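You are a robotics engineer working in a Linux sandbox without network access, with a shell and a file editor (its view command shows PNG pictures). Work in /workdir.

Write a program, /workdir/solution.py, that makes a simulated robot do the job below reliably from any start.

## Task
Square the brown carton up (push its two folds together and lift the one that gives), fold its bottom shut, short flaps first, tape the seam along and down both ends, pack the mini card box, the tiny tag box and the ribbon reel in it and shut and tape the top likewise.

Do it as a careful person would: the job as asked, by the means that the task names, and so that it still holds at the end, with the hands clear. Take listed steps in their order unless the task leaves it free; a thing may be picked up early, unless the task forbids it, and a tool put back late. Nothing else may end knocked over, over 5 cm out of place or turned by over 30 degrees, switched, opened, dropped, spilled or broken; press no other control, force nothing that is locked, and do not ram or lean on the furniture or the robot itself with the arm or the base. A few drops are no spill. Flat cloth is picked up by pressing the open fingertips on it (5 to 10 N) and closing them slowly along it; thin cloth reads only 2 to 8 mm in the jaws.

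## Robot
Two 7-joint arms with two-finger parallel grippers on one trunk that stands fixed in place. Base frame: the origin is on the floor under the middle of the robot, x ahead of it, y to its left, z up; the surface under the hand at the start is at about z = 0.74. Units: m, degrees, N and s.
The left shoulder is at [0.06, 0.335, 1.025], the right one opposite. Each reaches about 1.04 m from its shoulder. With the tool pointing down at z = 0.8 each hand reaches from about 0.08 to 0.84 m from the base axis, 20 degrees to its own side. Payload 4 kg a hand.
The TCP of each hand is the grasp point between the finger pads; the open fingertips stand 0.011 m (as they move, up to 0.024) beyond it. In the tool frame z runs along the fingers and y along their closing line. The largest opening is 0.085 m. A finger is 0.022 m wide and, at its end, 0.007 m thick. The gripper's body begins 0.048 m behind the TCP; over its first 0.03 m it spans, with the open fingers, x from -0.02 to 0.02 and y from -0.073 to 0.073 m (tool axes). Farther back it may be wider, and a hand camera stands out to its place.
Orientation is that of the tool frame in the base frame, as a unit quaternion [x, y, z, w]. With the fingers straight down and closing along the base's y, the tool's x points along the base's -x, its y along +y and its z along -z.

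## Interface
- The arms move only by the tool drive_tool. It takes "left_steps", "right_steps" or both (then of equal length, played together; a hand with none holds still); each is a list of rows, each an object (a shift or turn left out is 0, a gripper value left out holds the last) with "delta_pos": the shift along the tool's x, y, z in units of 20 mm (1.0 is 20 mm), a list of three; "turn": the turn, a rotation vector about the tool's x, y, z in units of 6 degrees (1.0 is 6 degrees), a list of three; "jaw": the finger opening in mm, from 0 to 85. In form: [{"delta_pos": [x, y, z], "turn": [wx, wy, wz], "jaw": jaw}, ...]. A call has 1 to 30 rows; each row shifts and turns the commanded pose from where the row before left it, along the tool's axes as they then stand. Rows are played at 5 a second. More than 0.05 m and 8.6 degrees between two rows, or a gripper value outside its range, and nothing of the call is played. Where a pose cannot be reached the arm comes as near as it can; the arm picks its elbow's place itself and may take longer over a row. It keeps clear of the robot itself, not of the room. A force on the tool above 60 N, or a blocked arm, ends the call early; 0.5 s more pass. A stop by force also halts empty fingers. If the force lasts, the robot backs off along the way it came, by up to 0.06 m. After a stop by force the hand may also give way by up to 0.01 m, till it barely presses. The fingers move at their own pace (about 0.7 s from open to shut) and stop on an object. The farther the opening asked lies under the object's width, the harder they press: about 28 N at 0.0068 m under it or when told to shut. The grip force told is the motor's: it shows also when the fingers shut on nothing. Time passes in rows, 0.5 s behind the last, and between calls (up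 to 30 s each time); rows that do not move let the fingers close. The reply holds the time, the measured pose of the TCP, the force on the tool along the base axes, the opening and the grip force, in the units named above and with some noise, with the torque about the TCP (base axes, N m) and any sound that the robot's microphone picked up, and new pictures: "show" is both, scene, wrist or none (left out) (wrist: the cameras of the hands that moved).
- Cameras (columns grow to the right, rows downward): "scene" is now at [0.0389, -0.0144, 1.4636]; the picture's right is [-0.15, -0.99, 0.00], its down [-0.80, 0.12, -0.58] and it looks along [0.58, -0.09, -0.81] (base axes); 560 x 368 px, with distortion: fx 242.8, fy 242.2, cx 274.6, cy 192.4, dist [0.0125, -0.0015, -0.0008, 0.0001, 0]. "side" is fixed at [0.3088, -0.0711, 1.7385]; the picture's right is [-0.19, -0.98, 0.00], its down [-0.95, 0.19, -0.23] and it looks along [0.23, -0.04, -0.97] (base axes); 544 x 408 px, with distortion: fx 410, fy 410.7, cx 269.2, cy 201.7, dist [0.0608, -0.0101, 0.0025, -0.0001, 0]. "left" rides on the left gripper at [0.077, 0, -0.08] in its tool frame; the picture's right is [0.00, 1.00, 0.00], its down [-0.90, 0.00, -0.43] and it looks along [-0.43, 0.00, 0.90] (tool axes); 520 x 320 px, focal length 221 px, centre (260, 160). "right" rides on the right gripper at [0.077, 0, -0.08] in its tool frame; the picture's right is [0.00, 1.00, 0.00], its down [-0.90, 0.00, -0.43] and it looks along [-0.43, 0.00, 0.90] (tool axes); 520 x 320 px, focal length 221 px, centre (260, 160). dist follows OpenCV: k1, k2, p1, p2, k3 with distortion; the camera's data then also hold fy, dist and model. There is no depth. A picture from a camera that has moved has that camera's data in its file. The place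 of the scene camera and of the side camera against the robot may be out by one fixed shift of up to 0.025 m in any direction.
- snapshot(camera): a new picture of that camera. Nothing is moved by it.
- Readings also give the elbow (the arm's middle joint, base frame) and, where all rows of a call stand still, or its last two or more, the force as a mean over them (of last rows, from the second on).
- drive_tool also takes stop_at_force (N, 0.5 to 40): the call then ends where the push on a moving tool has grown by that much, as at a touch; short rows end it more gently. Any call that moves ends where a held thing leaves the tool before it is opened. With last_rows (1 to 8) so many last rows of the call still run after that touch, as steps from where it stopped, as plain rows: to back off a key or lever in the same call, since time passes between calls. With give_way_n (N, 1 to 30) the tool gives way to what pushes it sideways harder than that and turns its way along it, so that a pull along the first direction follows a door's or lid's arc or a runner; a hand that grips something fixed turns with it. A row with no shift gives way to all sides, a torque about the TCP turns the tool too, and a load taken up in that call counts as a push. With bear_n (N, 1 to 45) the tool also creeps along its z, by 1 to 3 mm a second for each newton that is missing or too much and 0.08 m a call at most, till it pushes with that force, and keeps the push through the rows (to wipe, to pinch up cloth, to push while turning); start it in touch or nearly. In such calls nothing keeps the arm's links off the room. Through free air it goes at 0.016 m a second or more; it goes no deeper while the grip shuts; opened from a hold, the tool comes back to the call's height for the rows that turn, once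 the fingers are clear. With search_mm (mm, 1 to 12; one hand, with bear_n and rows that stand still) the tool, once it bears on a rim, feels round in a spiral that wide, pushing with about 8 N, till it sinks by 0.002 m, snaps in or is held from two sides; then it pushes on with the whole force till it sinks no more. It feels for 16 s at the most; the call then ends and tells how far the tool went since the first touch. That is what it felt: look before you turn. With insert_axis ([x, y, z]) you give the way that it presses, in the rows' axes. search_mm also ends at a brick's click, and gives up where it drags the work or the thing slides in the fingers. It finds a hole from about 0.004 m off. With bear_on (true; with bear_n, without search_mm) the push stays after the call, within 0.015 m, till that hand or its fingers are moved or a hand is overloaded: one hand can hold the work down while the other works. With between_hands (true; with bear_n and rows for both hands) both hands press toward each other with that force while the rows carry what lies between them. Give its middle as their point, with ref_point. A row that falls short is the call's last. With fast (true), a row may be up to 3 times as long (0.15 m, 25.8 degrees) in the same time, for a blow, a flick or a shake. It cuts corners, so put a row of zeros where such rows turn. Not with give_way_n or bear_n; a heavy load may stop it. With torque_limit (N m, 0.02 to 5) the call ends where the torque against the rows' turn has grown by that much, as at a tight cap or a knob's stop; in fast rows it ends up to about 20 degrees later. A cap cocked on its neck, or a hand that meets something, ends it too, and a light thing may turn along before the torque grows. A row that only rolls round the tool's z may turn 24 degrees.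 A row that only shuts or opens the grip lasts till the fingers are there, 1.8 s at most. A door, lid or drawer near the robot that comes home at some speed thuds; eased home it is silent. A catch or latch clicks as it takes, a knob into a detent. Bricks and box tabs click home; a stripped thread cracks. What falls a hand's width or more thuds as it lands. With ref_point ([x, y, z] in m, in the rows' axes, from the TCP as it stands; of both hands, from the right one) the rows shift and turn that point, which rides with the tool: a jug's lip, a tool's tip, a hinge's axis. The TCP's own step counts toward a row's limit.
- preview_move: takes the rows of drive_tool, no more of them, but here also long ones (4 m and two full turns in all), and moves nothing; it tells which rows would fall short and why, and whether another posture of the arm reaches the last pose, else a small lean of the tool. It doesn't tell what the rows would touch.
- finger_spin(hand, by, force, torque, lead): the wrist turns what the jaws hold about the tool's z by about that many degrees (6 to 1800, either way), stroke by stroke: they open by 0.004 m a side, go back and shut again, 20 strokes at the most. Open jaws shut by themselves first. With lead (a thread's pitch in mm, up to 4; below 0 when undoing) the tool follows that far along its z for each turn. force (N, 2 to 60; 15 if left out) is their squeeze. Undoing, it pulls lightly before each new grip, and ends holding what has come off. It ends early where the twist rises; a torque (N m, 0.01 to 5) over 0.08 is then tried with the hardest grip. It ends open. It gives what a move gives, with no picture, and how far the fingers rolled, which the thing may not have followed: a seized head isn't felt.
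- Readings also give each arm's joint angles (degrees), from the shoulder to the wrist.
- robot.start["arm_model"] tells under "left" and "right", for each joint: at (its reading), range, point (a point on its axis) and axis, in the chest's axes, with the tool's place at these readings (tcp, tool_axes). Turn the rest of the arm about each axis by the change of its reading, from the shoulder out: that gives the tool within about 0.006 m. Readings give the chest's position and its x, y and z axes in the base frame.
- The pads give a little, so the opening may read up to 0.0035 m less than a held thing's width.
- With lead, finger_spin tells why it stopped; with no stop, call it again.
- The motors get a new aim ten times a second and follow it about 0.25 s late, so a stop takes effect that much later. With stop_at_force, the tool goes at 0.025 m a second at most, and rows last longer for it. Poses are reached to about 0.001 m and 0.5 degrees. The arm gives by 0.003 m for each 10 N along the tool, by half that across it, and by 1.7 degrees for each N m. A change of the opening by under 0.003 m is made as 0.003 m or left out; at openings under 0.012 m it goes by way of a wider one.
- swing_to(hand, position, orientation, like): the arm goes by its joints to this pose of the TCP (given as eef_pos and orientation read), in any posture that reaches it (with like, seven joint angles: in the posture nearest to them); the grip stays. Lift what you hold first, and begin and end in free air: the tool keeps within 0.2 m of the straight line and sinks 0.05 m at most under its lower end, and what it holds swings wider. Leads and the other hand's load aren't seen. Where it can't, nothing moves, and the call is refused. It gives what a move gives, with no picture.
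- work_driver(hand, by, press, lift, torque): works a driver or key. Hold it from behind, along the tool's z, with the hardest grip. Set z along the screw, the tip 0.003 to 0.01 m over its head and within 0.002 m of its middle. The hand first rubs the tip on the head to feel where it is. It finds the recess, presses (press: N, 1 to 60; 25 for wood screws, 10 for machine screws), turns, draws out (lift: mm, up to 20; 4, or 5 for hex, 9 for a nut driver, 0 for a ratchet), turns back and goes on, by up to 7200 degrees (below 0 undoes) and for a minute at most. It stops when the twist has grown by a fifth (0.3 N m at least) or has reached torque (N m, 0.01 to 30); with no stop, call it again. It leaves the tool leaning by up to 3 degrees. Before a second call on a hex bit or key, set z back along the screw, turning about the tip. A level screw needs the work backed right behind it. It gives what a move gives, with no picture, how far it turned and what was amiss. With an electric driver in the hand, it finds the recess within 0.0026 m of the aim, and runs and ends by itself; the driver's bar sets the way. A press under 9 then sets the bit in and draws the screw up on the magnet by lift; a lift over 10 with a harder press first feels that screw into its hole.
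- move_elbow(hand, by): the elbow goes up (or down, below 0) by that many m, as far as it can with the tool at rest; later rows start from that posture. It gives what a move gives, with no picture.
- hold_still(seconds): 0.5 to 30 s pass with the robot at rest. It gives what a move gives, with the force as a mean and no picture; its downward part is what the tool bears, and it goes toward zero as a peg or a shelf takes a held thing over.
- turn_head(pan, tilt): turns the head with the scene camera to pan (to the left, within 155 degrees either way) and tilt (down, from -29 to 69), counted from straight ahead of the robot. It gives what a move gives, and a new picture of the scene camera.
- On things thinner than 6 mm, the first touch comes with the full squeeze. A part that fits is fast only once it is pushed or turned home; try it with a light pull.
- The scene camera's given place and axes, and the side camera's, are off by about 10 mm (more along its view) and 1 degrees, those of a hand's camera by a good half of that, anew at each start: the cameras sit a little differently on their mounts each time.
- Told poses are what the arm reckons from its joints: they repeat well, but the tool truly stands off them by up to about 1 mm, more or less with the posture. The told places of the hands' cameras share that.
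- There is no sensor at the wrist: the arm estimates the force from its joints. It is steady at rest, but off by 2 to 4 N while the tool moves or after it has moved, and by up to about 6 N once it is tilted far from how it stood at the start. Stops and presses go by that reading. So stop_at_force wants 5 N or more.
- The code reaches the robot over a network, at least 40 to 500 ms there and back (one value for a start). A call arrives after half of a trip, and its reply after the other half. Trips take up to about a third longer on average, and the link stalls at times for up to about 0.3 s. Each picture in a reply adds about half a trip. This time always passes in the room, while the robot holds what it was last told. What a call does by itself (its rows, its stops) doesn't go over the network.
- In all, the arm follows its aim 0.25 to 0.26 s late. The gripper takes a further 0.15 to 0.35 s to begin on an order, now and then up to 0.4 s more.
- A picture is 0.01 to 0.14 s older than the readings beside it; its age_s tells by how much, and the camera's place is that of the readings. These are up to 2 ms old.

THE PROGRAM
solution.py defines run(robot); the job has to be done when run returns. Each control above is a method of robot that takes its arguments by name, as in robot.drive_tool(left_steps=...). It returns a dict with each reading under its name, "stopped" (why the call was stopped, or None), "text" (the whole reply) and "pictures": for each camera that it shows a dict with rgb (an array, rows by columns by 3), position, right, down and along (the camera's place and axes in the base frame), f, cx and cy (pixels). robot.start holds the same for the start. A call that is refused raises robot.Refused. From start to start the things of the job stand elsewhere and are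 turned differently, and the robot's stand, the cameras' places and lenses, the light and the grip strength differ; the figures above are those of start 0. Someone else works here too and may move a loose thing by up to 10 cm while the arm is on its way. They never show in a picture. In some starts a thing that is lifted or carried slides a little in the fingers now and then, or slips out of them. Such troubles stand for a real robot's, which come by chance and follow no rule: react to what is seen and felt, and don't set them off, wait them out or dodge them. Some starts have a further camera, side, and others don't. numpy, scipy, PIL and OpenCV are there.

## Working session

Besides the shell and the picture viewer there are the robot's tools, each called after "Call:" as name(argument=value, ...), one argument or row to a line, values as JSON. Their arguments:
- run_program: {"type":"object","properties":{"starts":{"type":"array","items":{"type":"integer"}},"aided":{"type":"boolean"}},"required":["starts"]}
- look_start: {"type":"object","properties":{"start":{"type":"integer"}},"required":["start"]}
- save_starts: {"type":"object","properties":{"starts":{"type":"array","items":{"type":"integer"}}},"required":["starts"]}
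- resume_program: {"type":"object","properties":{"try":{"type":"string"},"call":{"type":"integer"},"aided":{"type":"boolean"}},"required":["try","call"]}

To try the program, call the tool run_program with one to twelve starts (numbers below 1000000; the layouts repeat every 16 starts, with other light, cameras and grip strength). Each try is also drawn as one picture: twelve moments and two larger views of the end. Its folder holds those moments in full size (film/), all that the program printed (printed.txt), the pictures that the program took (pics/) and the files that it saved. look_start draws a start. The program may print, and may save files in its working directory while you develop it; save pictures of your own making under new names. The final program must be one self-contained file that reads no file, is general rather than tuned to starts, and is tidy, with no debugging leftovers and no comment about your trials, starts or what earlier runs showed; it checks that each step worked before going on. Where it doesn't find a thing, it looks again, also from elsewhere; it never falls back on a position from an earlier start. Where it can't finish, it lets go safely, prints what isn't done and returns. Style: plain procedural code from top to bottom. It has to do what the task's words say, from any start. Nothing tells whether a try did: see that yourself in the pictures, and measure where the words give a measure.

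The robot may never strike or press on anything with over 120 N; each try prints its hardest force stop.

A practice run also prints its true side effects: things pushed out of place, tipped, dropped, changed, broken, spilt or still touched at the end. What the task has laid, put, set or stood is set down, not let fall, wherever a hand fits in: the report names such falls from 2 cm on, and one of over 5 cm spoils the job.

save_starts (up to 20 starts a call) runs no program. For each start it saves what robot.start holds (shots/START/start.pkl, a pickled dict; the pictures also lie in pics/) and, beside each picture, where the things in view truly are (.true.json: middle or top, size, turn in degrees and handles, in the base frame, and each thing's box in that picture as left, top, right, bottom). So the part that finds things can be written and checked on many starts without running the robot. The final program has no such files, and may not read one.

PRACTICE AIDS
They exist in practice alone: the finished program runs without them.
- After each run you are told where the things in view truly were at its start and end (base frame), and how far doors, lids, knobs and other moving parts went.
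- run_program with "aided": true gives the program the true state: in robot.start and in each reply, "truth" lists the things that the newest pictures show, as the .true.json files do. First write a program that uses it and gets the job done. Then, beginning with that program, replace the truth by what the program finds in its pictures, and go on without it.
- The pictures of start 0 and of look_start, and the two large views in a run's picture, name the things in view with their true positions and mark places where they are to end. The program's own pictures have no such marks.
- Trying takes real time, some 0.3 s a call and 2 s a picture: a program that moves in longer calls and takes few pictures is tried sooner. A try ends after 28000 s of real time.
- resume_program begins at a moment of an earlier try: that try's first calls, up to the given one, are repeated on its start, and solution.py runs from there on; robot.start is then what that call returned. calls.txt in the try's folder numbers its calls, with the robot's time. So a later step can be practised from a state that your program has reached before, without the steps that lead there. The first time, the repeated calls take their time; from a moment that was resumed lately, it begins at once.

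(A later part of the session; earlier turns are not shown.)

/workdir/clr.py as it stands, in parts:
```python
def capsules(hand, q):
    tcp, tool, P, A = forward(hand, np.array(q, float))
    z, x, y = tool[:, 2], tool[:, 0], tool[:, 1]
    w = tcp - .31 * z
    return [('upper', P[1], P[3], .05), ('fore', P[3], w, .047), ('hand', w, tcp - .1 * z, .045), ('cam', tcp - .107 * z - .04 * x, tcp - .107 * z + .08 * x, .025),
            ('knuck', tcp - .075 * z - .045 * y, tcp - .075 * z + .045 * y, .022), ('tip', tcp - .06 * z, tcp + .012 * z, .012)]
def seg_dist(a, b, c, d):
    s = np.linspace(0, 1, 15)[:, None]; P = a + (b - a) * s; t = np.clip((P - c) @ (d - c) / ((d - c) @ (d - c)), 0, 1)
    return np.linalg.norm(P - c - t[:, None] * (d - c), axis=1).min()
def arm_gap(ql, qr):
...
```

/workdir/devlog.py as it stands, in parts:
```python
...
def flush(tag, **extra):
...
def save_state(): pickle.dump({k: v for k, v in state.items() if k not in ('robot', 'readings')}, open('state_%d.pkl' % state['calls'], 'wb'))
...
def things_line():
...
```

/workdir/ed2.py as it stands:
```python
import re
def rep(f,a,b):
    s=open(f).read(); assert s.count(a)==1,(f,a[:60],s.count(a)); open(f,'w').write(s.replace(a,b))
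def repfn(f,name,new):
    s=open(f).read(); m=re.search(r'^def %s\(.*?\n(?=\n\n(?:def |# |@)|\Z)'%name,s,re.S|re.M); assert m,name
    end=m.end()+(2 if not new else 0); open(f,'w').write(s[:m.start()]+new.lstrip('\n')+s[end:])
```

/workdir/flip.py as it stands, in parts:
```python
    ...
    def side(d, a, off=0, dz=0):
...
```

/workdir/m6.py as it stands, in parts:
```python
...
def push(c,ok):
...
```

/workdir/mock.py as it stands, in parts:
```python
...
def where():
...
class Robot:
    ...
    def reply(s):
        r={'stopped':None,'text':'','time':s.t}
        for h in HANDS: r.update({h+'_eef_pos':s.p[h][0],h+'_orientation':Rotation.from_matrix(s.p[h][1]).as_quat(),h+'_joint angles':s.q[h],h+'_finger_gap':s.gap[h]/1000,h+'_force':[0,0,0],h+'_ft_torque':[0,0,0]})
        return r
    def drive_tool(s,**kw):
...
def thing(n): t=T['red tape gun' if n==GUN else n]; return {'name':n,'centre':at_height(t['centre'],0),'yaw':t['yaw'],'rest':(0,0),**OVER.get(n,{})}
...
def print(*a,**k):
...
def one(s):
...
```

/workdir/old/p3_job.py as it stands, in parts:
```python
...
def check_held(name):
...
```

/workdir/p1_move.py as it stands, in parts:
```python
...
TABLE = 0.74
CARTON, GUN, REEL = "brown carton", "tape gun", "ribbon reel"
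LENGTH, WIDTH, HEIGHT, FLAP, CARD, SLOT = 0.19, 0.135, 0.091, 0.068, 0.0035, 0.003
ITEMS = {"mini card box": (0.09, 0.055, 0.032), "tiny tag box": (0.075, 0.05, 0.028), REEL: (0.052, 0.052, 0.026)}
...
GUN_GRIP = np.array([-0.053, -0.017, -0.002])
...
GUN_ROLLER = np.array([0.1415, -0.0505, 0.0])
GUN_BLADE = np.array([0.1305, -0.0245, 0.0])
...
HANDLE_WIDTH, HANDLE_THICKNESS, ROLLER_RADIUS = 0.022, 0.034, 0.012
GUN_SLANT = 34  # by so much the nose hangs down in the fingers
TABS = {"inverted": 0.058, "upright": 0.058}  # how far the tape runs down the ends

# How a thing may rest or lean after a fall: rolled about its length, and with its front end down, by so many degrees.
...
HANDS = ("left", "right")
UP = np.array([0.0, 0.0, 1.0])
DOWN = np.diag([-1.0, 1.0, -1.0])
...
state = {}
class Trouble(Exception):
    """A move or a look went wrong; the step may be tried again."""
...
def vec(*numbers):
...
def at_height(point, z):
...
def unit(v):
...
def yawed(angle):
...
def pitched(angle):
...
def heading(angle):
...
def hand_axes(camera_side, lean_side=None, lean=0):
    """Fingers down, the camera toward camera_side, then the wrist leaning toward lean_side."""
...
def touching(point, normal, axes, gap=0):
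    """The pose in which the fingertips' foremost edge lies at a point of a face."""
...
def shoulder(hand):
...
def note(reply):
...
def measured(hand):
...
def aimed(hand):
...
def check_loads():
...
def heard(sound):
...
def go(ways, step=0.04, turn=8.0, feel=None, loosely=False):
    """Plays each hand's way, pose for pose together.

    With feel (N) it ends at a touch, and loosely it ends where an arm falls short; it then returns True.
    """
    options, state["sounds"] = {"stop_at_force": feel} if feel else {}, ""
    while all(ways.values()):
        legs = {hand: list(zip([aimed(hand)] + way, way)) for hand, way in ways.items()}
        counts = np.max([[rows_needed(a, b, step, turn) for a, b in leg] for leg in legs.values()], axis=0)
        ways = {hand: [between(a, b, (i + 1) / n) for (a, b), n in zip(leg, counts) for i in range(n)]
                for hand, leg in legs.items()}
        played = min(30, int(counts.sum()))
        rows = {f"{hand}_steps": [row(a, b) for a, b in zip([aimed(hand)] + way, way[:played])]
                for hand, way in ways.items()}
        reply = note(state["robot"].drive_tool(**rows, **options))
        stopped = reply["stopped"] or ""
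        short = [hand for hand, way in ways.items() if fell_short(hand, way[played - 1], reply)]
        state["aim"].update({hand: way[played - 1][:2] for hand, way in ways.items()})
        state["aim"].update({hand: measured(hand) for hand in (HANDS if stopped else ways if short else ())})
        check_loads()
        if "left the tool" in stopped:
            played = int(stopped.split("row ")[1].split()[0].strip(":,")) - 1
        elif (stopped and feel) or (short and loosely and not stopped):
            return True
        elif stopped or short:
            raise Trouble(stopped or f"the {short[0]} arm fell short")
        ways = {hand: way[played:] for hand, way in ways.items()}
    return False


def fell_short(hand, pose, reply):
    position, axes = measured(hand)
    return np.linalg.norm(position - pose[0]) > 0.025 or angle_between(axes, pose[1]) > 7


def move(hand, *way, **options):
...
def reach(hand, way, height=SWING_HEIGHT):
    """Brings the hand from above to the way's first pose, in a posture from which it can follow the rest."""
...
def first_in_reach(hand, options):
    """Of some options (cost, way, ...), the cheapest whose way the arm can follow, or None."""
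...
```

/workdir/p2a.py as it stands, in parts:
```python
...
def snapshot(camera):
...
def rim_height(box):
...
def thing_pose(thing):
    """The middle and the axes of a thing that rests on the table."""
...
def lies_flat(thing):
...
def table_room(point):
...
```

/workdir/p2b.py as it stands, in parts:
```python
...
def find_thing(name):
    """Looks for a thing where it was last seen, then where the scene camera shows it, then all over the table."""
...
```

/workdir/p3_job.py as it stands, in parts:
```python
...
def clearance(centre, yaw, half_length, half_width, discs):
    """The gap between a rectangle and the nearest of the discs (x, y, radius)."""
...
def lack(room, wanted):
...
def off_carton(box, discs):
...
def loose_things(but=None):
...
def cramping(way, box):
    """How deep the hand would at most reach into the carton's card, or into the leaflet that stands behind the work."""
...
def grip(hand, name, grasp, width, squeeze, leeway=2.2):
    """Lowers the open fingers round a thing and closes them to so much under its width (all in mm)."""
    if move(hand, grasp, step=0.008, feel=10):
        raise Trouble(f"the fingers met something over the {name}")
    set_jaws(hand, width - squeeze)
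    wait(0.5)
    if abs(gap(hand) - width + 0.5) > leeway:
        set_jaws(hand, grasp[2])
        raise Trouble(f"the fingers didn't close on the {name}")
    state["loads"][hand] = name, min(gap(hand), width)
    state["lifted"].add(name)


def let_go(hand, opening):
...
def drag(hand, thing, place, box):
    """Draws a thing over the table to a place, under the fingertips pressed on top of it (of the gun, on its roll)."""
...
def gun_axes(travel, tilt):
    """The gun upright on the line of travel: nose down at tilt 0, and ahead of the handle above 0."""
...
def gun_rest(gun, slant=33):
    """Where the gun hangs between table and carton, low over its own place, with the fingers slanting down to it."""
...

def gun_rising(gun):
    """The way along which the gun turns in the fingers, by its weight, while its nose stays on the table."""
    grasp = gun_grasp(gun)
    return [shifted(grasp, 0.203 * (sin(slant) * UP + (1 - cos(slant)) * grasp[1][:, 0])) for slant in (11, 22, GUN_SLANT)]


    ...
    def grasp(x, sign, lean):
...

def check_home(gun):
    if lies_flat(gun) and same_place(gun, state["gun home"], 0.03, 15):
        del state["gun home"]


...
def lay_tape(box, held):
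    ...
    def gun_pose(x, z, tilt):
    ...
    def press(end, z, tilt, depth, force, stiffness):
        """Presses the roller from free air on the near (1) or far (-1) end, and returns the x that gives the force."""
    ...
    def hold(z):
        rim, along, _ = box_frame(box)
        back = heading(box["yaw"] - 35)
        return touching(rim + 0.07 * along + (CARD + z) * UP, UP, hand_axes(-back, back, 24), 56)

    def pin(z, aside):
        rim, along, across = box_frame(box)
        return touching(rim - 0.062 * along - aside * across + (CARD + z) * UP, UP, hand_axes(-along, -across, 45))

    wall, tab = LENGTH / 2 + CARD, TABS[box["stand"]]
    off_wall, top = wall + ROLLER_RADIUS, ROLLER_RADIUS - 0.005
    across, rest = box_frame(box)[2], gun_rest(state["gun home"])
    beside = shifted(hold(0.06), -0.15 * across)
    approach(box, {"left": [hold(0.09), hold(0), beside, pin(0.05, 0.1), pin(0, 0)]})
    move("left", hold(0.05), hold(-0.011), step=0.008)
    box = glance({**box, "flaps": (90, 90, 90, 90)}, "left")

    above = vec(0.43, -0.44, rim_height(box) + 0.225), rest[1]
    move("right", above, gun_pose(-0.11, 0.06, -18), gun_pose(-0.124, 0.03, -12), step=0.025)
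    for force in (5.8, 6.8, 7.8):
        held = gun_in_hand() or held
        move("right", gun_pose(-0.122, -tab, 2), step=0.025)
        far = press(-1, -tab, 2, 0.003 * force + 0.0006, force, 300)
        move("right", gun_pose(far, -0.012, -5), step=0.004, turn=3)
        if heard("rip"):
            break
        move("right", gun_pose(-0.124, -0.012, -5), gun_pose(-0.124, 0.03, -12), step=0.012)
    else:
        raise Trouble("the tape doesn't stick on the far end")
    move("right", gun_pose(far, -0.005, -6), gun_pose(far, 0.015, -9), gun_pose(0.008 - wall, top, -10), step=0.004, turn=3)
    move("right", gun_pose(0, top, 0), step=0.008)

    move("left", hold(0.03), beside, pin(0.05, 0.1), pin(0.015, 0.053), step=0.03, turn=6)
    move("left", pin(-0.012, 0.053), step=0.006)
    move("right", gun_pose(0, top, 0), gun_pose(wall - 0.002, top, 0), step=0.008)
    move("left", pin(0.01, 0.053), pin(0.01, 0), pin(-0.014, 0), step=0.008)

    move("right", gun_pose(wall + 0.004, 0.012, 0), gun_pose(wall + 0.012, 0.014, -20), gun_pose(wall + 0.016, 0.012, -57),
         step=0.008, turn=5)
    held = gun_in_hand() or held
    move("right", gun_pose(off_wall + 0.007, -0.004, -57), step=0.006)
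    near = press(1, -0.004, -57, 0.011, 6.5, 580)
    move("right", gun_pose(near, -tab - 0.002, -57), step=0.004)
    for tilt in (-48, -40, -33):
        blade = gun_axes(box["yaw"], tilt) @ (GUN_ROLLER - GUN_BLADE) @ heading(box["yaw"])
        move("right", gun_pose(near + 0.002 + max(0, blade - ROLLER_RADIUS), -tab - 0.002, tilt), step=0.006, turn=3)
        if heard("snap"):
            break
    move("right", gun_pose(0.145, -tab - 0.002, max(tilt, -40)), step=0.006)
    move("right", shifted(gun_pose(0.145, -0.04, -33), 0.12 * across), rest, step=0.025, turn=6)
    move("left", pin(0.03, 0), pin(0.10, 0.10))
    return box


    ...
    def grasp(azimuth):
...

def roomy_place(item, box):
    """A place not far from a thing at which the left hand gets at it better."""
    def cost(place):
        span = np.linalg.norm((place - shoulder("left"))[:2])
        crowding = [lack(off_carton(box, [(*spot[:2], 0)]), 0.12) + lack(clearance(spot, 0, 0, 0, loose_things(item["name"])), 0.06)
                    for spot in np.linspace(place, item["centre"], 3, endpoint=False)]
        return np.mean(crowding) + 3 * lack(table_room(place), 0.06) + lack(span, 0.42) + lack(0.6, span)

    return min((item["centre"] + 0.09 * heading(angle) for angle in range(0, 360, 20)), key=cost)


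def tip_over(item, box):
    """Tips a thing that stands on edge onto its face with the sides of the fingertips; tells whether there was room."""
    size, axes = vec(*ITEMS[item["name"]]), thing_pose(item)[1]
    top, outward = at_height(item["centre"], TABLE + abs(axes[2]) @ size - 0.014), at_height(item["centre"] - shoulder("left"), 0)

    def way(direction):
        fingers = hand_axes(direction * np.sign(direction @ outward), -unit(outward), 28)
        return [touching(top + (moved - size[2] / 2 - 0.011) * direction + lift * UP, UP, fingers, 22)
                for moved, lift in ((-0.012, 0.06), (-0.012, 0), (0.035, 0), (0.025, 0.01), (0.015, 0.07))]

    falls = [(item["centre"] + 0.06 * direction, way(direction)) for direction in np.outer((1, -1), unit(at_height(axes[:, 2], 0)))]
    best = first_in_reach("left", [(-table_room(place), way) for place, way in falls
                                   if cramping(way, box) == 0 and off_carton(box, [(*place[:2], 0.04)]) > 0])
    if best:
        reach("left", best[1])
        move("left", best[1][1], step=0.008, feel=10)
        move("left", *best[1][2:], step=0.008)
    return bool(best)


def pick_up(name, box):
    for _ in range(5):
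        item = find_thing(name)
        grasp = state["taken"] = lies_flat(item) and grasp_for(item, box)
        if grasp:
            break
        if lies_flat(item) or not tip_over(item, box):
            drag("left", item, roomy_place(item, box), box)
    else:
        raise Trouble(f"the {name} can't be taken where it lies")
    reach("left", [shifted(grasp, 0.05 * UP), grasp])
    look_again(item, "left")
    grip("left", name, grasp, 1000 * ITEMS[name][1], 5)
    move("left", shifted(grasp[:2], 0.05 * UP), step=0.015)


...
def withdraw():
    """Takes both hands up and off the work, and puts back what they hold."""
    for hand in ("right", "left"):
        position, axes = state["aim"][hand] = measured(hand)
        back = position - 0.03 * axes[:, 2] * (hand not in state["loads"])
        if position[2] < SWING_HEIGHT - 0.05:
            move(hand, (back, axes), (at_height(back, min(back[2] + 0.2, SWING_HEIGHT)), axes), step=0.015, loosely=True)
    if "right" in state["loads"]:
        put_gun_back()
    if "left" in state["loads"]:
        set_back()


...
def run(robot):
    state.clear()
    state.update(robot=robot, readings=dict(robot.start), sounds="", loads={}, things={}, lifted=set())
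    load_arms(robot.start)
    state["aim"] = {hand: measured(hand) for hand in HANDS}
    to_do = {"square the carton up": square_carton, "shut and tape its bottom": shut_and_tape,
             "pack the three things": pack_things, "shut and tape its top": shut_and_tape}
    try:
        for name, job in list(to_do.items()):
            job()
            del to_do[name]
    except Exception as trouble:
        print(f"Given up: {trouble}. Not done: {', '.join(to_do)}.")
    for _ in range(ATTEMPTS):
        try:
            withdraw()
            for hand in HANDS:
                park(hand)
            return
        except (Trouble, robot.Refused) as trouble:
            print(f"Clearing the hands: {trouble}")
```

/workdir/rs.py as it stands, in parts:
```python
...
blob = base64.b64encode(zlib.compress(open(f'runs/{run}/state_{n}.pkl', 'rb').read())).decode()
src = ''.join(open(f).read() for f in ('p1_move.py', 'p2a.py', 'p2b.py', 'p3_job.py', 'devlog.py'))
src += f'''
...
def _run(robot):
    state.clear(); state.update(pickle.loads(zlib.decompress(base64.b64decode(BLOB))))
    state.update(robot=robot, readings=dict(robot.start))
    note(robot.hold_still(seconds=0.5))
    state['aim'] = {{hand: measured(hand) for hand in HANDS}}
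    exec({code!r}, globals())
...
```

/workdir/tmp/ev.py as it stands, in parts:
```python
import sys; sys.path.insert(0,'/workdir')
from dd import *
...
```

```bash
cd /workdir && mkdir -p old/ctx15a && cp p1_move.py p2a.py p2b.py p3_job.py old/ctx15a/ && cat > tmp/e.py <<'EOF'
import sys; sys.path.insert(0,'/workdir')
from ed2 import *
rep('p1_move.py','''TABS = {"inverted": 0.058, "upright": 0.058}  # how far the tape runs down the ends
''','''FAR_TAB, NEAR_TAB = 0.058, 0.054  # how far the roller goes down the ends; at the near one the gun gives way some more
''')
rep('p1_move.py','''        reply = note(state["robot"].drive_tool(**rows, **options))
        stopped = reply["stopped"] or ""
        short = [hand for hand, way in ways.items() if fell_short(hand, way[played - 1], reply)]
        state["aim"].update({hand: way[played - 1][:2] for hand, way in ways.items()})
        state["aim"].update({hand: measured(hand) for hand in (HANDS if stopped else ways if short else ())})
        check_loads()
        if "left the tool" in stopped:
            played = int(stopped.split("row ")[1].split()[0].strip(":,")) - 1
''','''        idle = {hand: (aimed(hand), measured(hand)) for hand in HANDS if hand not in ways}
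        stopped = note(state["robot"].drive_tool(**rows, **options))["stopped"] or ""
        short = [hand for hand, way in ways.items() if fell_short(hand, way[played - 1])]
        state["aim"].update({hand: measured(hand) if stopped or short else way[played - 1][:2] for hand, way in ways.items()})
        state["aim"].update({hand: stood for hand, (_, stood) in idle.items() if stopped})
        check_loads()
        if "left the tool" in stopped:  # Nothing has, but the stop has also ended the other hand's push.
            ways.update({hand: [aim] * int(counts.sum()) for hand, (aim, _) in idle.items()})
            played = int(stopped.split("row ")[1].split()[0].strip(":,")) - 1
''')
rep('p1_move.py','def fell_short(hand, pose, reply):','def fell_short(hand, pose):')
for f in ('p2b.py','p3_job.py'):
    s=open(f).read().replace('state["lifted"]','state["handled"]').replace('lifted=set()','handled=set()'); open(f,'w').write(s)
rep('p3_job.py','''    if move(hand, grasp, step=0.008, feel=10):
''','''    if move(hand, grasp, step=0.008, feel=10) and aimed(hand)[0][2] > grasp[0][2] + 0.003:
''')
rep('p3_job.py','''    wall, tab = LENGTH / 2 + CARD, TABS[box["stand"]]
    off_wall, top = wall + ROLLER_RADIUS, ROLLER_RADIUS - 0.005
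''','''    def check_held():
        if measured("left")[0][2] < aimed("left")[0][2] + 0.004:
            raise Trouble("the left hand doesn't hold the carton down")

    wall = LENGTH / 2 + CARD
    off_wall, top = wall + ROLLER_RADIUS, ROLLER_RADIUS - 0.005
''')
rep('p3_job.py','''        move("right", gun_pose(-0.122, -tab, 2), step=0.025)
        far = press(-1, -tab, 2, 0.003 * force + 0.0006, force, 300)
''','''        move("right", gun_pose(-0.122, -FAR_TAB, 2), step=0.025)
        check_held()
        far = press(-1, -FAR_TAB, 2, 0.003 * force + 0.0006, force, 300)
''')
rep('p3_job.py','''    move("left", pin(-0.012, 0.053), step=0.006)
''','''    move("left", pin(-0.012, 0.053), step=0.006)
    check_held()
''')
rep('p3_job.py','''pin(0.01, 0), pin(-0.014, 0), step=0.008)
''','''pin(0.01, 0), pin(-0.014, 0), step=0.008)
    check_held()
''')
rep('p3_job.py','''    move("right", gun_pose(near, -tab - 0.002, -57), step=0.004)
    for tilt in (-48, -40, -33):
        blade = gun_axes(box["yaw"], tilt) @ (GUN_ROLLER - GUN_BLADE) @ heading(box["yaw"])
        move("right", gun_pose(near + 0.002 + max(0, blade - ROLLER_RADIUS), -tab - 0.002, tilt), step=0.006, turn=3)
        if heard("snap"):
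            break
    move("right", gun_pose(0.145, -tab - 0.002, max(tilt, -40)), step=0.006)
''','''    move("right", gun_pose(near, -NEAR_TAB, -57), step=0.004)
    for z, tilt in itertools.product((-NEAR_TAB, 0.012 - NEAR_TAB), (-48, -40, -33)):
        blade = gun_axes(box["yaw"], tilt) @ (GUN_ROLLER - GUN_BLADE) @ heading(box["yaw"])
        move("right", gun_pose(near + 0.002 + max(0, blade - ROLLER_RADIUS), z, tilt), step=0.006, turn=3)
        if heard("snap"):
            break
    else:
        print("The blade wasn't heard to cut the tape.")
    move("right", gun_pose(0.145, z, max(tilt, -40)), step=0.006)
''')
repfn('p3_job.py','roomy_place','''
def awkwardness(item, place, box):
    """How badly a place near its own suits a thing: for the way there, and for the left hand to get at it."""
    span = np.linalg.norm((place - shoulder("left"))[:2])
    crowding = [lack(off_carton(box, [(*spot[:2], 0)]), 0.12) + lack(clearance(spot, 0, 0, 0, loose_things(item["name"])), 0.06)
                for spot in np.linspace(place, item["centre"], 3, endpoint=False)]
    return np.mean(crowding) + 3 * lack(table_room(place), 0.06) + lack(span, 0.42) + lack(0.6, span)
''')
repfn('p3_job.py','tip_over','''
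def nudge(item, box):
    """Pushes a thing with the sides of the fingertips: off its edge, or the reel along; tells whether there was room."""
    size, axes = vec(*ITEMS[item["name"]]), thing_pose(item)[1]
    top, outward = at_height(item["centre"], TABLE + abs(axes[2]) @ size - 0.014), at_height(item["centre"] - shoulder("left"), 0)
    if lies_flat(item):
        directions, depth, stroke, travel = [heading(angle) for angle in range(0, 360, 30)], size[1], 0.08, 0.08
    else:
        directions, depth, stroke, travel = np.outer((1, -1), unit(at_height(axes[:, 2], 0))), size[2], 0.035, 0.06

    def way(direction):
        fingers = hand_axes(direction * np.sign(direction @ outward), -unit(outward), 28)
        return [touching(top + (moved - depth / 2 - 0.011) * direction + lift * UP, UP, fingers, 22)
                for moved, lift in ((-0.012, 0.06), (-0.012, 0), (stroke, 0), (stroke - 0.01, 0.01), (stroke - 0.02, 0.07))]

    pushes = [(item["centre"] + travel * direction, way(direction)) for direction in directions]
    best = first_in_reach("left", [(awkwardness(item, place, box), way, place) for place, way in pushes
                                   if cramping(way, box) == 0 and off_carton(box, [(*place[:2], 0.04)]) > 0])
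    if best:
        _, way, item["centre"] = best
        reach("left", way)
        move("left", way[1], step=0.008, feel=10)
        move("left", *way[2:], step=0.008)
    return bool(best)
''')
rep('p3_job.py','''        if lies_flat(item) or not tip_over(item, box):
            drag("left", item, roomy_place(item, box), box)
''','''        state["handled"].add(name)
        if (lies_flat(item) and name != REEL) or not nudge(item, box):
            places = [item["centre"] + 0.09 * heading(angle) for angle in range(0, 360, 20)]
            drag("left", item, min(places, key=lambda place: awkwardness(item, place, box)), box)
''')
EOF
python3 tmp/e.py && grep -n "lifted\|TABS\|tip_over\|roomy_place" *.py | grep -v "^solution" | cut -c1-140
```

```text
devtape.py:10:    TABS['inverted'] = BOTTOM[layout()]; print('>> tab', box['stand'], TABS[box['stand']])
devtape.py:29:_tip_over = tip_over
devtape.py:30:def tip_over(item, box):
devtape.py:31:    save_state(); r = _tip_over(item, box); print('>> #%d tip_over' % state['calls'], item['name'], np.round(item['rest']), r)
g2.py:5:    load_state(run); state['lifted']={GUN}; state['things']={}
g3.py:4:    load_state(run); state['lifted']={GUN}; state['things']={}
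m3.py:8:    state.update(robot=r,readings=dict(r.start),sounds='',loads={},things={},lifted=set()); load_arms(r.start); state['aim']={h:meas
m7.py:8:    state.update(robot=r,readings=dict(r.start),sounds='',loads={},things={},lifted=set()); load_arms(r.start); state['aim']={h:meas
tape.py:25:    go(right=[G(0.01, 0.035, 0)], step=0.006, show='scene'); snap('left'); gs('lifted')
```

```bash
cd /workdir && export OMP_NUM_THREADS=1 OPENBLAS_NUM_THREADS=1 && sed -i 's/lifted=set()/handled=set()/' m7.py m3.py && grep -n "lifted" mock.py vdev.py m6.py; sed -i "s/    state.update(robot=robot, readings=dict(robot.start))/    state.update(robot=robot, readings=dict(robot.start)); state.setdefault('handled', state.get('lifted', set()))/" rs.py && cat > devtest.py <<'EOF'


# ================= dev: forced troubles with the tape attached, nudges
LAYOUTS = [[0.538, -0.52], [0.539, -0.456], [0.462, -0.389], [0.511, -0.479], [0.448, -0.507], [0.552, -0.499], [0.612, -0.534], [0.411, -0.478], [0.497, -0.329], [0.559, -0.508], [0.402, -0.506], [0.571, -0.515], [0.557, -0.462], [0.534, -0.513], [0.51, -0.546], [0.485, -0.491]]
FIRST = []
def layout():
    if not FIRST: FIRST.append(vec(*TRUTH['red tape gun']['centre']))
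    return int(np.argmin(np.linalg.norm(np.array(LAYOUTS) - FIRST[0][:2], axis=1)))
#          bottom, item test, top
TESTS = {2: (1, 'push', 0), 13: (2, 'edge', 0), 14: (3, 'side', 0), 15: (4, 'push', 0), 4: (0, 'edge', 1), 8: (0, 'push', 2),
         9: (0, 'edge', 3), 11: (0, 'side', 4), 12: (0, 'push', 2), 7: (0, 'edge', 0)}
MARKS = {1: 'gun_pose(far, -0.005, -6)', 2: 'hold(0.03), beside', 3: 'gun_pose(off_wall + 0.007', 4: 'ROLLER_RADIUS), z, tilt)'}
_move = move; DONE = set()
def move(hand, *way, **kw):
    f = sys._getframe(1)
    if f.f_code.co_name == 'lay_tape':
        stand = f.f_locals['box']['stand']; k = TESTS.get(layout(), (0, 0, 0))[0 if stand == 'inverted' else 2]
        if k and stand not in DONE and f.f_lineno == LINES[k]:
            DONE.add(stand); save_state(); raise Trouble('forced trouble %d' % k)
    return _move(hand, *way, **kw)
_grasp_for = grasp_for
def grasp_for(item, box):
    if item['name'] == REEL and TESTS.get(layout(), (0, 0))[1] == 'push' and 'push' not in DONE: DONE.add('push'); return None
    return _grasp_for(item, box)
_drag = drag
def drag(hand, thing, place, box):
    save_state(); print('>> #%d drag' % state['calls'], thing['name'], thing['centre'][:2].round(3), np.round(thing['rest']), '->', place[:2].round(3)); _drag(hand, thing, place, box)
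_nudge = nudge
def nudge(item, box):
    save_state(); c = item['centre']; r = _nudge(item, box); print('>> #%d nudge' % state['calls'], item['name'], np.round(item['rest']), r, c[:2].round(3), '->', item['centre'][:2].round(3)); return r
def put_on_edge(name):
    item = find_thing(name); size = ITEMS[name]; box = state['box']
    def way(az):
        h = heading(az); R0 = hand_axes(h, -h, 58); R1 = hand_axes(h, h, 32); c = at_height(item['centre'], TABLE + size[2] / 2); up = 0.021 - size[2] / 2
        p0 = c + up * UP; p1 = at_height(c, TABLE + size[1] / 2 + .003) + R1 @ R0.T @ (up * UP); o = min(85, 1000 * size[0] + 24)
        return [(p0 + .06 * UP, R0, o), (p0, R0, o), (p0 + .04 * UP, R0), (p1 + .03 * UP, R1), (p1, R1), (p1 + .08 * UP, R1, o)]
    ways = [way(item['yaw'] + t) for t in (range(0, 360, 30) if name == REEL else (90, 270))]
    best = first_in_reach('left', [(cramping(w, box) + lack(clearance(w[1][0] - .06 * w[1][1][:, 2], 0, .05, .05, loose_things(name)), 0) / 3, w) for w in ways])
    print('>> put on edge', name, best and round(best[0], 3))
    if not best or best[0] > .012: return
    w = best[1]; reach('left', w); grip('left', name, w[1], 1000 * size[0], 5); _move('left', *w[2:5], step=.008, turn=5); let_go('left', w[0][2]); _move('left', w[5], step=.01)
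    snapshot('scene'); snapshot('left'); flush('drop'); print('>> on edge', things_line())
_pack = pack
def pack(box, name, end):
    test = TESTS.get(layout(), (0, 0))[1]
    if (test, name) in (('edge', REEL), ('side', 'tiny tag box')) and 'edge' not in DONE:
        DONE.add('edge'); put_on_edge(name)
    return _pack(box, name, end)
_survey = survey
def survey(*a): print('>> layout', layout()); _survey(*a)
EOF
cat > mkt.sh <<'EOF'
#!/bin/bash
cd /workdir; ./mk.sh p1_move.py p2a.py p2b.py p3_job.py devlog.py devtest.py
python3 - <<'E'
s=open('solution.py').read(); L=s.split('\n')
M={1: 'gun_pose(far, -0.005, -6)', 2: 'hold(0.03), beside', 3: 'gun_pose(off_wall + 0.007', 4: 'ROLLER_RADIUS), z, tilt)'}
D={k:[i+1 for i,l in enumerate(L) if m in l][0] for k,m in M.items()}; print(D)
open('solution.py','w').write(s+'LINES = %r\n'%D)
E
EOF
chmod +x mkt.sh && ./mkt.sh && python3 -c "import ast;ast.parse(open('solution.py').read())" && sed -n 60,100p mock.py | cut -c1-260 && (time python3 mock.py 2>&1 | cut -c1-220 | tail -40)
```

```text
{1: 1793, 2: 1796, 3: 1806, 4: 1811}
        park(h)
def find_box(box):
    if 'right' not in state['loads']: park('right')
    reach('left',[box_viewpoint('left',box)])
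    state['box']={'taped':False,'contents':[],**box}; return state['box']
def glance(box,*h): return {**box,'taped':box.get('flaps',(0,))[0]==90}
_pack=pack
def pack(box,name,end): return {**_pack(box,name,end),'contents':[name]}
def locate_thing(n,v): return state['things'][n]
def look(*c): return [0]
def look_again(*a): pass
def heard(s): return s=='rip'
import os; TAU=float(os.environ.get('TAU',34))
def gun_in_hand(): return {'slant':TAU,'grip':vec(-.061,-.017,-.005),'tool':pitched(-TAU)@yawed(180)@DOWN}
def push_at(*a): return 6
_print=print
def print(*a,**k):
    if k.get('flush'): _print(*a,**k)
    else: INFO.append('!! '+str(a[0]))
def one(s):
    global T,INFO,S; S=s; T=layout(s); INFO=[]; state.clear()
    r=Robot(pickle.load(open(f'shots/{s}/start.pkl','rb')))
    try: run(r)
    except Trouble as e:
        import traceback; INFO.append('TROUBLE %s in %s'%(e,[f.name for f in traceback.extract_tb(e.__traceback__)][2:]))
    return '%d t=%.0f %s\n     low: %s%s'%(s,r.t,' '.join(INFO),' '.join('%s=%d(q%d)'%(k,*v) for k,v in r.low.items() if v[0]<8)+'\n     near: '+' '.join('%s=%d(%s/%s)'%(k,v[0]*1000,*v[1:]) for k,v in r.near.items() if v[0]<.05),'\n     swings: '+' '.join(r.sw
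if __name__=='__main__':
    for l in Pool(2).imap(one,[int(a) for a in sys.argv[1:]] or range(16)): print(l,flush=True)
     near: park.reach=41(knuck/knuck) fold_short_flaps.reach=27(cam/upper) fold_short_flaps=25(cam/hand) withdraw=48(knuck/upper) | 26 swings
3 t=907 sq [   0.51   -0.21 -103.  ]->[  0.49  -0.19 -92.  ] B [ 0.49 -0.21] 204 room 0.204 items 0.071 !! tape_seam: the left hand doesn't hold the carton down !! tape_seam: the left hand doesn't hold the carton down !!
     low: 
     near: park.reach=43(cam/knuck) fold_short_flaps.reach=28(cam/upper) fold_short_flaps=25(cam/hand) | 27 swings
4 t=923 sq [  0.5   -0.22 -90.  ]->[  0.5  -0.2 -90. ] B [ 0.49 -0.21] 204 room 0.244 items 0.101 !! tape_seam: the left hand doesn't hold the carton down !! tape_seam: the left hand doesn't hold the carton down !! tape_
     low: lay_tape:r=7(q6)
     near: park.reach=43(cam/knuck) fold_short_flaps.reach=28(cam/upper) fold_short_flaps=25(cam/hand) | 27 swings
5 t=905 sq [  0.55  -0.27 -96.  ]->[  0.51  -0.22 -92.  ] B [ 0.49 -0.21] 204 room 0.196 items 0.067 !! tape_seam: the left hand doesn't hold the carton down !! tape_seam: the left hand doesn't hold the carton down !! ta
     low: 
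     near: park.reach=43(cam/knuck) fold_short_flaps.reach=28(cam/upper) fold_short_flaps=25(cam/hand) | 27 swings
6 t=916 sq [   0.5    -0.29 -106.  ]->[  0.46  -0.27 -92.  ] B [ 0.5  -0.21] 204 room 0.212 items 0.055 !! tape_seam: the left hand doesn't hold the carton down !! tape_seam: the left hand doesn't hold the carton down !!
     low: lay_tape:r=7(q6)
     near: fold_short_flaps.reach=28(cam/upper) fold_short_flaps=25(cam/hand) withdraw=49(knuck/upper) | 27 swings
7 t=865 sq [  0.42  -0.18 -85.  ]->[  0.42  -0.18 -85.  ] B [ 0.45 -0.12] 216 room 0.144 items 0.023 !! tape_seam: the left hand doesn't hold the carton down !! tape_seam: the left hand doesn't hold the carton down !! ta
     low: 
     near: fold_short_flaps.reach=32(cam/upper) fold_short_flaps=25(cam/hand) | 19 swings
8 t=898 sq [  0.42  -0.06 -97.  ]->[  0.42  -0.06 -97.  ] B [ 0.47 -0.14] 214 room 0.224 items 0.138 !! tape_seam: the left hand doesn't hold the carton down !! tape_seam: the left hand doesn't hold the carton down !! ta
     low: 
     near: fold_short_flaps.reach=31(cam/upper) fold_short_flaps=25(cam/hand) withdraw=48(knuck/upper) | 27 swings
9 t=927 sq [  0.6   -0.18 -74.  ]->[  0.56  -0.17 -82.  ] B [ 0.49 -0.21] 204 room 0.148 items 0.128 !! tape_seam: the left hand doesn't hold the carton down !! tape_seam: the left hand doesn't hold the carton down !! ta
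     low: 
     near: park.reach=43(cam/knuck) fold_short_flaps.reach=28(cam/upper) fold_short_flaps=25(cam/hand) | 26 swings
10 t=917 sq [   0.33   -0.21 -105.  ]->[   0.39   -0.19 -102.  ] B [ 0.44 -0.16] 208 room 0.168 items 0.036 !! tape_seam: the left hand doesn't hold the carton down !! tape_seam: the left hand doesn't hold the carton dow
     low: lay_tape:r=7(q6)
     near: fold_short_flaps.reach=38(cam/upper) fold_short_flaps=25(cam/hand) | 25 swings
11 t=908 sq [   0.49   -0.23 -100.  ]->[   0.45   -0.25 -100.  ] B [ 0.49 -0.21] 204 room 0.148 items 0.033 !! tape_seam: the left hand doesn't hold the carton down !! tape_seam: the left hand doesn't hold the carton dow
     low: 
     near: park.reach=43(cam/knuck) fold_short_flaps.reach=28(cam/upper) fold_short_flaps=25(cam/hand) | 26 swings
12 t=905 sq [  0.53  -0.11 -20.  ]->[  0.51  -0.15 -82.  ] B [ 0.49 -0.21] 204 room 0.208 items 0.128 !! tape_seam: the left hand doesn't hold the carton down !! tape_seam: the left hand doesn't hold the carton down !! t
     low: slide_flat.reach:l=6(q5)
     near: park.reach=43(cam/knuck) slide_flat.reach.swing=40(fore/cam) slide_flat.reach=32(fore/cam) fold_short_flaps.reach=28(cam/upper) fold_short_flaps=25(cam/hand) | 34 swings
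13 t=873 sq [  0.5  -0.2 -98. ]->[  0.5  -0.2 -98. ] B [ 0.49 -0.21] 204 room 0.204 items 0.077 !! tape_seam: the left hand doesn't hold the carton down !! tape_seam: the left hand doesn't hold the carton down !! tape_se
     low: 
     near: park.reach=43(cam/knuck) fold_short_flaps.reach=28(cam/upper) fold_short_flaps=25(cam/hand) | 24 swings
14 t=923 sq [  0.49  -0.19 -21.  ]->[  0.49  -0.2  -92.  ] B [ 0.5  -0.21] 204 room 0.200 items 0.114 !! tape_seam: the left hand doesn't hold the carton down !! tape_seam: the left hand doesn't hold the carton down !! t
     low: slide_flat.reach:l=6(q5) lay_tape:r=7(q6)
     near: fold_short_flaps.reach=28(cam/upper) fold_short_flaps=25(cam/hand) withdraw=47(knuck/upper) | 34 swings
15 t=892 sq [   0.48   -0.22 -112.  ]->[   0.46   -0.21 -102.  ] B [ 0.49 -0.21] 204 room 0.203 items 0.125 !! tape_seam: the left hand doesn't hold the carton down !! tape_seam: the left hand doesn't hold the carton dow
     low: 
     near: park.reach=43(cam/knuck) fold_short_flaps.reach=28(cam/upper) fold_short_flaps=25(cam/hand) | 27 swings
real	1m19.216s
user	2m29.421s
sys	0m0.692s
```

```bash
cd /workdir && export OMP_NUM_THREADS=1 OPENBLAS_NUM_THREADS=1 && cat > tmp/e.py <<'EOF'
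import sys; sys.path.insert(0,'/workdir')
from ed2 import *
rep('p3_job.py','''def check_home(gun):''','''def lift_gun_off(box):
    """Where the gun is at work on the carton: takes it straight up, which tears the tape off, and over to its own side."""
    (position, axes), rest, height = aimed("right"), gun_rest(state["gun home"]), rim_height(box) + 0.27
    if position[1] > rest[0][1] + 0.06:
        move("right", (at_height(position, height), axes), step=0.01, loosely=True)
        move("right", (at_height(rest[0], height), rest[1]), step=0.025, turn=6, loosely=True)


def check_home(gun):''')
rep('p3_job.py','''    for hand in ("right", "left"):
        position, axes = state["aim"][hand] = measured(hand)
''','''    if "right" in state["loads"]:
        lift_gun_off(state["box"])
    for hand in ("right", "left"):
        position, axes = state["aim"][hand] = measured(hand)
''')
rep('mock.py',"h+'_eef_pos':s.p[h][0],","h+'_eef_pos':s.p[h][0]+UP*.008*(h=='left' and where().endswith('lay_tape')),")
EOF
python3 tmp/e.py && cat > m8.py <<'EOF'
import sys
src=open('mock.py').read().split("if __name__")[0]; exec(src)
L=open('p3_job.py').read().split('\n')
M={1: 'gun_pose(far, -0.005, -6)', 2: 'hold(0.03), beside', 3: 'gun_pose(off_wall + 0.007', 4: 'ROLLER_RADIUS), z, tilt)'}
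D={k:[i+1 for i,l in enumerate(L) if m in l][0] for k,m in M.items()}
_move=move; TODO=[]
def move(hand,*way,**kw):
    f=sys._getframe(1)
    if f.f_code.co_name=='lay_tape' and TODO and f.f_lineno==D[TODO[0]]: raise Trouble('forced %d'%TODO.pop(0))
    return _move(hand,*way,**kw)
def heard(s): return True
def two(s): TODO[:]=[1,2,3,4]; return one(s)
for l in Pool(2).imap(two,[0,7,8,10]): print(l,flush=True)
EOF
python3 m8.py | cut -c1-330
```

```text
0 t=1378 sq [  0.49  -0.14 -83.  ]->[  0.49  -0.14 -83.  ] B [ 0.49 -0.21] 204 room 0.148 items 0.139 !! tape_seam: forced 1 !! tape_seam: forced 2 !! tape_seam: forced 3 !! tape_seam: forced 4
     low: reach:l=1(q5) withdraw.lift_gun_off:r=-1(q0) withdraw.put_gun_back:r=-1(q0) turn_over.carry:l=6(q5) turn_over.carry:l~=-23(q7)
     near: park.reach=43(cam/knuck) fold_short_flaps.reach=28(cam/upper) fold_short_flaps=25(cam/hand) lay_tape=43(cam/tip) spread_long_flaps=13(knuck/cam) | 43 swings
7 t=1371 sq [  0.42  -0.18 -85.  ]->[  0.42  -0.18 -85.  ] B [ 0.45 -0.12] 216 room 0.144 items 0.023 !! tape_seam: forced 1 !! tape_seam: forced 2 !! tape_seam: forced 3 !! tape_seam: forced 4
     low: reach:l=4(q5) fold_long_flap:l=7(q4) withdraw.lift_gun_off:r=0(q6) withdraw.put_gun_back:r=3(q6) turn_over.carry.reach:r=3(q6) turn_over.carry:l~=-40(q3)
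     near: fold_short_flaps.reach=32(cam/upper) fold_short_flaps=25(cam/hand) lay_tape=43(cam/tip) spread_long_flaps=14(knuck/cam) | 39 swings
8 t=1415 sq [  0.42  -0.06 -97.  ]->[  0.42  -0.06 -97.  ] B [ 0.47 -0.14] 214 room 0.224 items 0.138 !! tape_seam: forced 1 !! tape_seam: forced 2 !! tape_seam: forced 3 !! tape_seam: forced 4
     low: withdraw.lift_gun_off:r=2(q6) withdraw.put_gun_back:r=5(q6) turn_over.carry:l=4(q4)
     near: fold_short_flaps.reach=31(cam/upper) fold_short_flaps=25(cam/hand) lay_tape=43(cam/tip) spread_long_flaps=14(knuck/cam) | 55 swings
10 t=1407 sq [   0.33   -0.21 -105.  ]->[   0.39   -0.19 -102.  ] B [ 0.44 -0.16] 208 room 0.168 items 0.036 !! tape_seam: forced 1 !! tape_seam: forced 2 !! tape_seam: forced 3 !! tape_seam: forced 4
     low: withdraw.lift_gun_off:r=-1(q0) withdraw.lift_gun_off:r~=-23(q3) withdraw.put_gun_back:r=6(q6) turn_over.carry:l=6(q4)
     near: fold_short_flaps.reach=38(cam/upper) fold_short_flaps=25(cam/hand) lay_tape=43(cam/tip) spread_long_flaps=14(knuck/cam) | 45 swings
```

```bash
cd /workdir && export OMP_NUM_THREADS=1 OPENBLAS_NUM_THREADS=1 && cat > tmp/e.py <<'EOF'
import sys; sys.path.insert(0,'/workdir')
from ed2 import *
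repfn('p3_job.py','lift_gun_off','''
def lift_gun_off(box):
    """Where the gun is at work on the carton: takes it straight up and over to its own side, which tears the tape off."""
    position, axes = aimed("right")
    roller = axes @ DOWN @ yawed(180) @ pitched(GUN_SLANT) @ (GUN_ROLLER - GUN_GRIP)
    if position[1] > -0.38:
        move("right", (at_height(position, rim_height(box) + 0.055 - roller[2]), axes), step=0.01, loosely=True)
        move("right", gun_passage(box), step=0.025, turn=6, loosely=True)
''')
rep('p3_job.py','''def gun_rising(gun):''','''def gun_passage(box):
    """Where the gun passes between its rest and the carton's top."""
    return vec(0.43, -0.44, rim_height(box) + 0.225), gun_rest(state["gun home"])[1]


def gun_rising(gun):''')
rep('p3_job.py','''    above = vec(0.43, -0.44, rim_height(box) + 0.225), rest[1]
    move("right", above, gun_pose''','''    move("right", gun_passage(box), gun_pose''')
EOF
python3 tmp/e.py && python3 m8.py | cut -c1-330 | grep low; python3 - <<'EOF'
exec(open('/workdir/p1_move.py').read()); exec(open('/workdir/p3_job.py').read())
for t in (0,-57):
    G=gun_axes(200,t); tool=G@pitched(-34)@yawed(180)@DOWN
    print(G@(GUN_ROLLER-GUN_GRIP), tool @ DOWN @ yawed(180) @ pitched(GUN_SLANT) @ (GUN_ROLLER - GUN_GRIP))
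EOF
```

```text
     low: reach:l=1(q5) turn_over.carry:l=6(q5) turn_over.carry:l~=-23(q7)
     low: reach:l=4(q5) fold_long_flap:l=7(q4) turn_over.carry.reach:r=3(q6) turn_over.carry:l~=-40(q3)
     low: turn_over.carry:l=4(q4)
     low: lay_tape:r=7(q6) withdraw.lift_gun_off:r=6(q6) turn_over.carry:l=6(q4)
[-0.03079566 -0.01333706 -0.1945    ] [-0.03079566 -0.01333706 -0.1945    ]
[ 0.13682297  0.04767113 -0.13402776] [ 0.13682297  0.04767113 -0.13402776]
```

```bash
cd /workdir && export OMP_NUM_THREADS=1 OPENBLAS_NUM_THREADS=1 && sed -i "s/^def heard(s): return s=='rip'/def heard(s): return s=='rip' or sys._getframe(1).f_locals.get('tilt')==-40/" mock.py && python3 mock.py 2>&1 | grep -v "near:" | sed -E 's/ sq \[.*items [0-9.]+//' | paste - - | cut -c1-200; python3 mock.py 0 7 2>&1 | grep -v "near:\|swings" | cut -c1-200 | head -20
```

```text
0 t=1007	     low: reach:l=1(q5) turn_over.carry:l=6(q5) turn_over.carry:l~=-23(q7)
1 t=997	     low: reach:l=1(q5) turn_over.carry:l=6(q5) turn_over.carry:l~=-23(q7)
2 t=1012	     low: 
3 t=1039	     low: reach:l=1(q5) turn_over.carry:l=6(q5) turn_over.carry:l~=-23(q7)
4 t=1045	     low: reach:l=1(q5) turn_over.carry:l=6(q5) turn_over.carry:l~=-23(q7)
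5 t=1027	     low: reach:l=1(q5) turn_over.carry:l=6(q5) turn_over.carry:l~=-23(q7)
6 t=1034	     low: reach:l=2(q5) lay_tape:r=7(q6) turn_over.carry:l=7(q5) turn_over.carry:l~=-23(q7)
7 t=1021	     low: reach:l=4(q5) fold_long_flap:l=7(q4) turn_over.carry.reach:r=3(q6) turn_over.carry:l~=-40(q3)
8 t=1040	     low: turn_over.carry:l=4(q4)
9 t=1045	     low: reach:l=1(q5) turn_over.carry:l=6(q5) turn_over.carry:l~=-23(q7)
10 t=1031	     low: turn_over.carry:l=6(q4)
11 t=1042	     low: reach:l=1(q5) turn_over.carry:l=6(q5) turn_over.carry:l~=-23(q7)
12 t=1042	     low: reach:l=1(q5) slide_flat.reach:l=6(q5) turn_over.carry:l=6(q5) turn_over.carry:l~=-23(q7) fold_long_flap:l~=-23(q3)
13 t=1008	     low: reach:l=1(q5) turn_over.carry:l=6(q5) turn_over.carry:l~=-23(q7)
14 t=1045	     low: reach:l=2(q5) slide_flat.reach:l=6(q5) lay_tape:r=7(q6) turn_over.carry:l=7(q5) turn_over.carry:l~=-23(q7)
15 t=1039	     low: reach:l=1(q5) turn_over.carry:l=6(q5) turn_over.carry:l~=-23(q7)
0 t=1007 sq [  0.49  -0.14 -83.  ]->[  0.49  -0.14 -83.  ] B [ 0.49 -0.21] 204 room 0.148 items 0.139
     low: reach:l=1(q5) turn_over.carry:l=6(q5) turn_over.carry:l~=-23(q7)
7 t=1021 sq [  0.42  -0.18 -85.  ]->[  0.42  -0.18 -85.  ] B [ 0.45 -0.12] 216 room 0.144 items 0.023
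     low: reach:l=4(q5) fold_long_flap:l=7(q4) turn_over.carry.reach:r=3(q6) turn_over.carry:l~=-40(q3)
```

```bash
cd /workdir && export OMP_NUM_THREADS=1 OPENBLAS_NUM_THREADS=1 && head -8 vdev.py | cut -c1-200; mkdir -p tmp/oldm && cp old/ctx14a/p*.py tmp/oldm/ && cp mock.py vdev.py clr.py dd.py tmp/oldm/ && ln -sfn /workdir/shots tmp/oldm/shots && ln -sfn /workdir/runs tmp/oldm/runs && cd tmp/oldm && python3 mock.py 0 7 2>&1 | grep -v "near:" | cut -c1-200; cd /workdir; grep -h -E "turn_over.carry" runs/054_start320/log.txt | grep " l " | sed -E 's/ e \[.*q/ q/; s/  +/ /g' | cut -c1-120
```

```text
# offline harness for the vision code
import sys, pickle, json, time
import numpy as np
np.set_printoptions(precision=4, suppress=True, linewidth=200)
from dd import load, RUNS, mont
for f in ('p1_move.py','p2a.py','p2b.py','p3_job.py','devarm.py'): exec(compile(open(f).read(),f,'exec'))
state.update(things={},loads={},box={'centre':vec(0,0,0),'yaw':0})
load_arms(ARM0)
Traceback (most recent call last):
  File "/workdir/tmp/oldm/mock.py", line 3, in <module>
    exec(open('vdev.py').read()); cv2.setNumThreads(1); exec(open('clr.py').read())
    ~~~~^^^^^^^^^^^^^^^^^^^^^^^^
  File "<string>", line 6, in <module>
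FileNotFoundError: [Errno 2] No such file or directory: 'devarm.py'
 #206 t670 turn_over.carry.reach:383 l [ 0.449 -0.076 0.976] q [ 30 21 -8 108 -45 24 -20]
 #211 t679 turn_over.carry:1370 l [ 0.454 -0.091 0.845] q [ 11 43 -38 113 -56 -4 3]
 #212 t681 turn_over.carry:1371 l [ 0.464 -0.115 0.845] q [ 18 43 -30 108 -58 0 1]
 #215 t700 turn_over.carry:1373 l [ 0.454 -0.129 0.848] q [ 26 40 -23 109 -146 2 -97]
 #216 t702 turn_over.carry:1377 l [ 0.45 -0.117 0.84 ] q [ 26 40 -21 112 -146 6 -97]
 #217 t705 turn_over.carry:1378 l [ 0.438 -0.092 0.991] q [ 2 29 -54 106 -152 -21 -91]
```

```bash
cd /workdir && export OMP_NUM_THREADS=1 OPENBLAS_NUM_THREADS=1 && cp devarm.py tmp/oldm/ && cd tmp/oldm && python3 mock.py 0 7 2>&1 | grep -v "near:" | cut -c1-200; cd /workdir; for s in 321 327 328; do grep -h -E "turn_over.carry" runs/054_start$s/log.txt | grep " l " | sed -E 's/ F \[.*q/ q/; s/  +/ /g' | cut -c1-120; echo; done
```

```text
Traceback (most recent call last):
  File "/workdir/tmp/oldm/mock.py", line 3, in <module>
    exec(open('vdev.py').read()); cv2.setNumThreads(1); exec(open('clr.py').read())
    ~~~~^^^^^^^^^^^^^^^^^^^^^^^^
  File "<string>", line 47, in <module>
FileNotFoundError: [Errno 2] No such file or directory: 'tmp/mounts.pkl'
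 #208 t689 turn_over.carry.reach:383 l [ 0.456 -0.073 0.975] e [ 1 0 -1] 0.3 q [ 28 22 -9 107 -45 25 -18]
 #214 t701 turn_over.carry:1370 l [ 0.461 -0.088 0.846] e [0 0 0] 0.2 q [ 10 44 -37 112 -57 -3 5]
 #215 t704 turn_over.carry:1371 l [ 0.472 -0.113 0.845] e [0 3 0] 0.1 q [ 18 43 -29 108 -58 2 3]
 #218 t723 turn_over.carry:1373 l [ 0.457 -0.13 0.848] e [ 0 3 -1] 0.5 q [ 26 41 -23 108 -147 2 -97]
 #219 t725 turn_over.carry:1377 l [ 0.451 -0.117 0.84 ] e [1 0 1] 0.3 q [ 27 40 -21 112 -146 5 -97]
 #220 t727 turn_over.carry:1378 l [ 0.439 -0.092 0.991] e [0 0 0] 0.4 q [ 2 28 -52 106 -153 -20 -90]

 #207 t661 turn_over.carry.reach:388 l [ 0.369 -0. 0.976] e [0 0 0] 0.3 q [ 16 8 -26 128 141 -10 -37]
 #212 t671 turn_over.carry:1370 l [ 0.376 -0.014 0.846] e [-1 0 0] 0.3 q [ 5 40 -49 136 144 28 -32]
 #213 t673 turn_over.carry:1371 l [ 0.392 -0.036 0.845] e [-2 3 -1] 0.3 q [ 9 40 -46 131 140 25 -29]
 #216 t692 turn_over.carry:1373 l [ 0.4 -0.052 0.848] e [-3 2 0] 0.3 q [ -2 76 -90 128 116 70 -169]
 #217 t695 turn_over.carry:1377 l [ 0.395 -0.04 0.84 ] e [ 1 -1 1] 0.2 q [ -3 77 -89 130 119 72 -171]
 #218 t696 turn_over.carry:1378 l [ 0.377 -0.017 0.992] e [0 0 1] 0.2 q [ -11 60 -110 124 90 73 -159]

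 #212 t694 turn_over.carry.reach:388 l [ 0.4 -0.013 0.971] e [0 0 0] 0.2 q [ 66 14 39 136 62 -32 45]
 #217 t705 turn_over.carry:1370 l [ 0.409 -0.025 0.84 ] e [ 0 1 -1] 0.2 q [ 62 43 38 141 40 -62 63]
 #218 t707 turn_over.carry:1371 l [ 0.423 -0.048 0.841] e [-2 3 0] 0.3 q [ 64 44 37 136 40 -57 59]
 #221 t725 turn_over.carry:1373 l [ 0.414 -0.061 0.842] e [-2 3 -2] 0.4 q [ 36 39 -7 135 12 -42 -86]
 #222 t728 turn_over.carry:1377 l [ 0.407 -0.05 0.834] e [0 0 0] 0.3 q [ 35 40 -7 138 12 -47 -84]
 #223 t729 turn_over.carry:1378 l [ 0.391 -0.026 0.986] e [0 0 0] 0.3 q [ 18 11 -24 134 32 -15 -108]
```

```bash
cd /workdir && ./mkt.sh && python3 -c "import ast;ast.parse(open('solution.py').read())"
```

```text
{1: 1806, 2: 1809, 3: 1819, 4: 1824}
```

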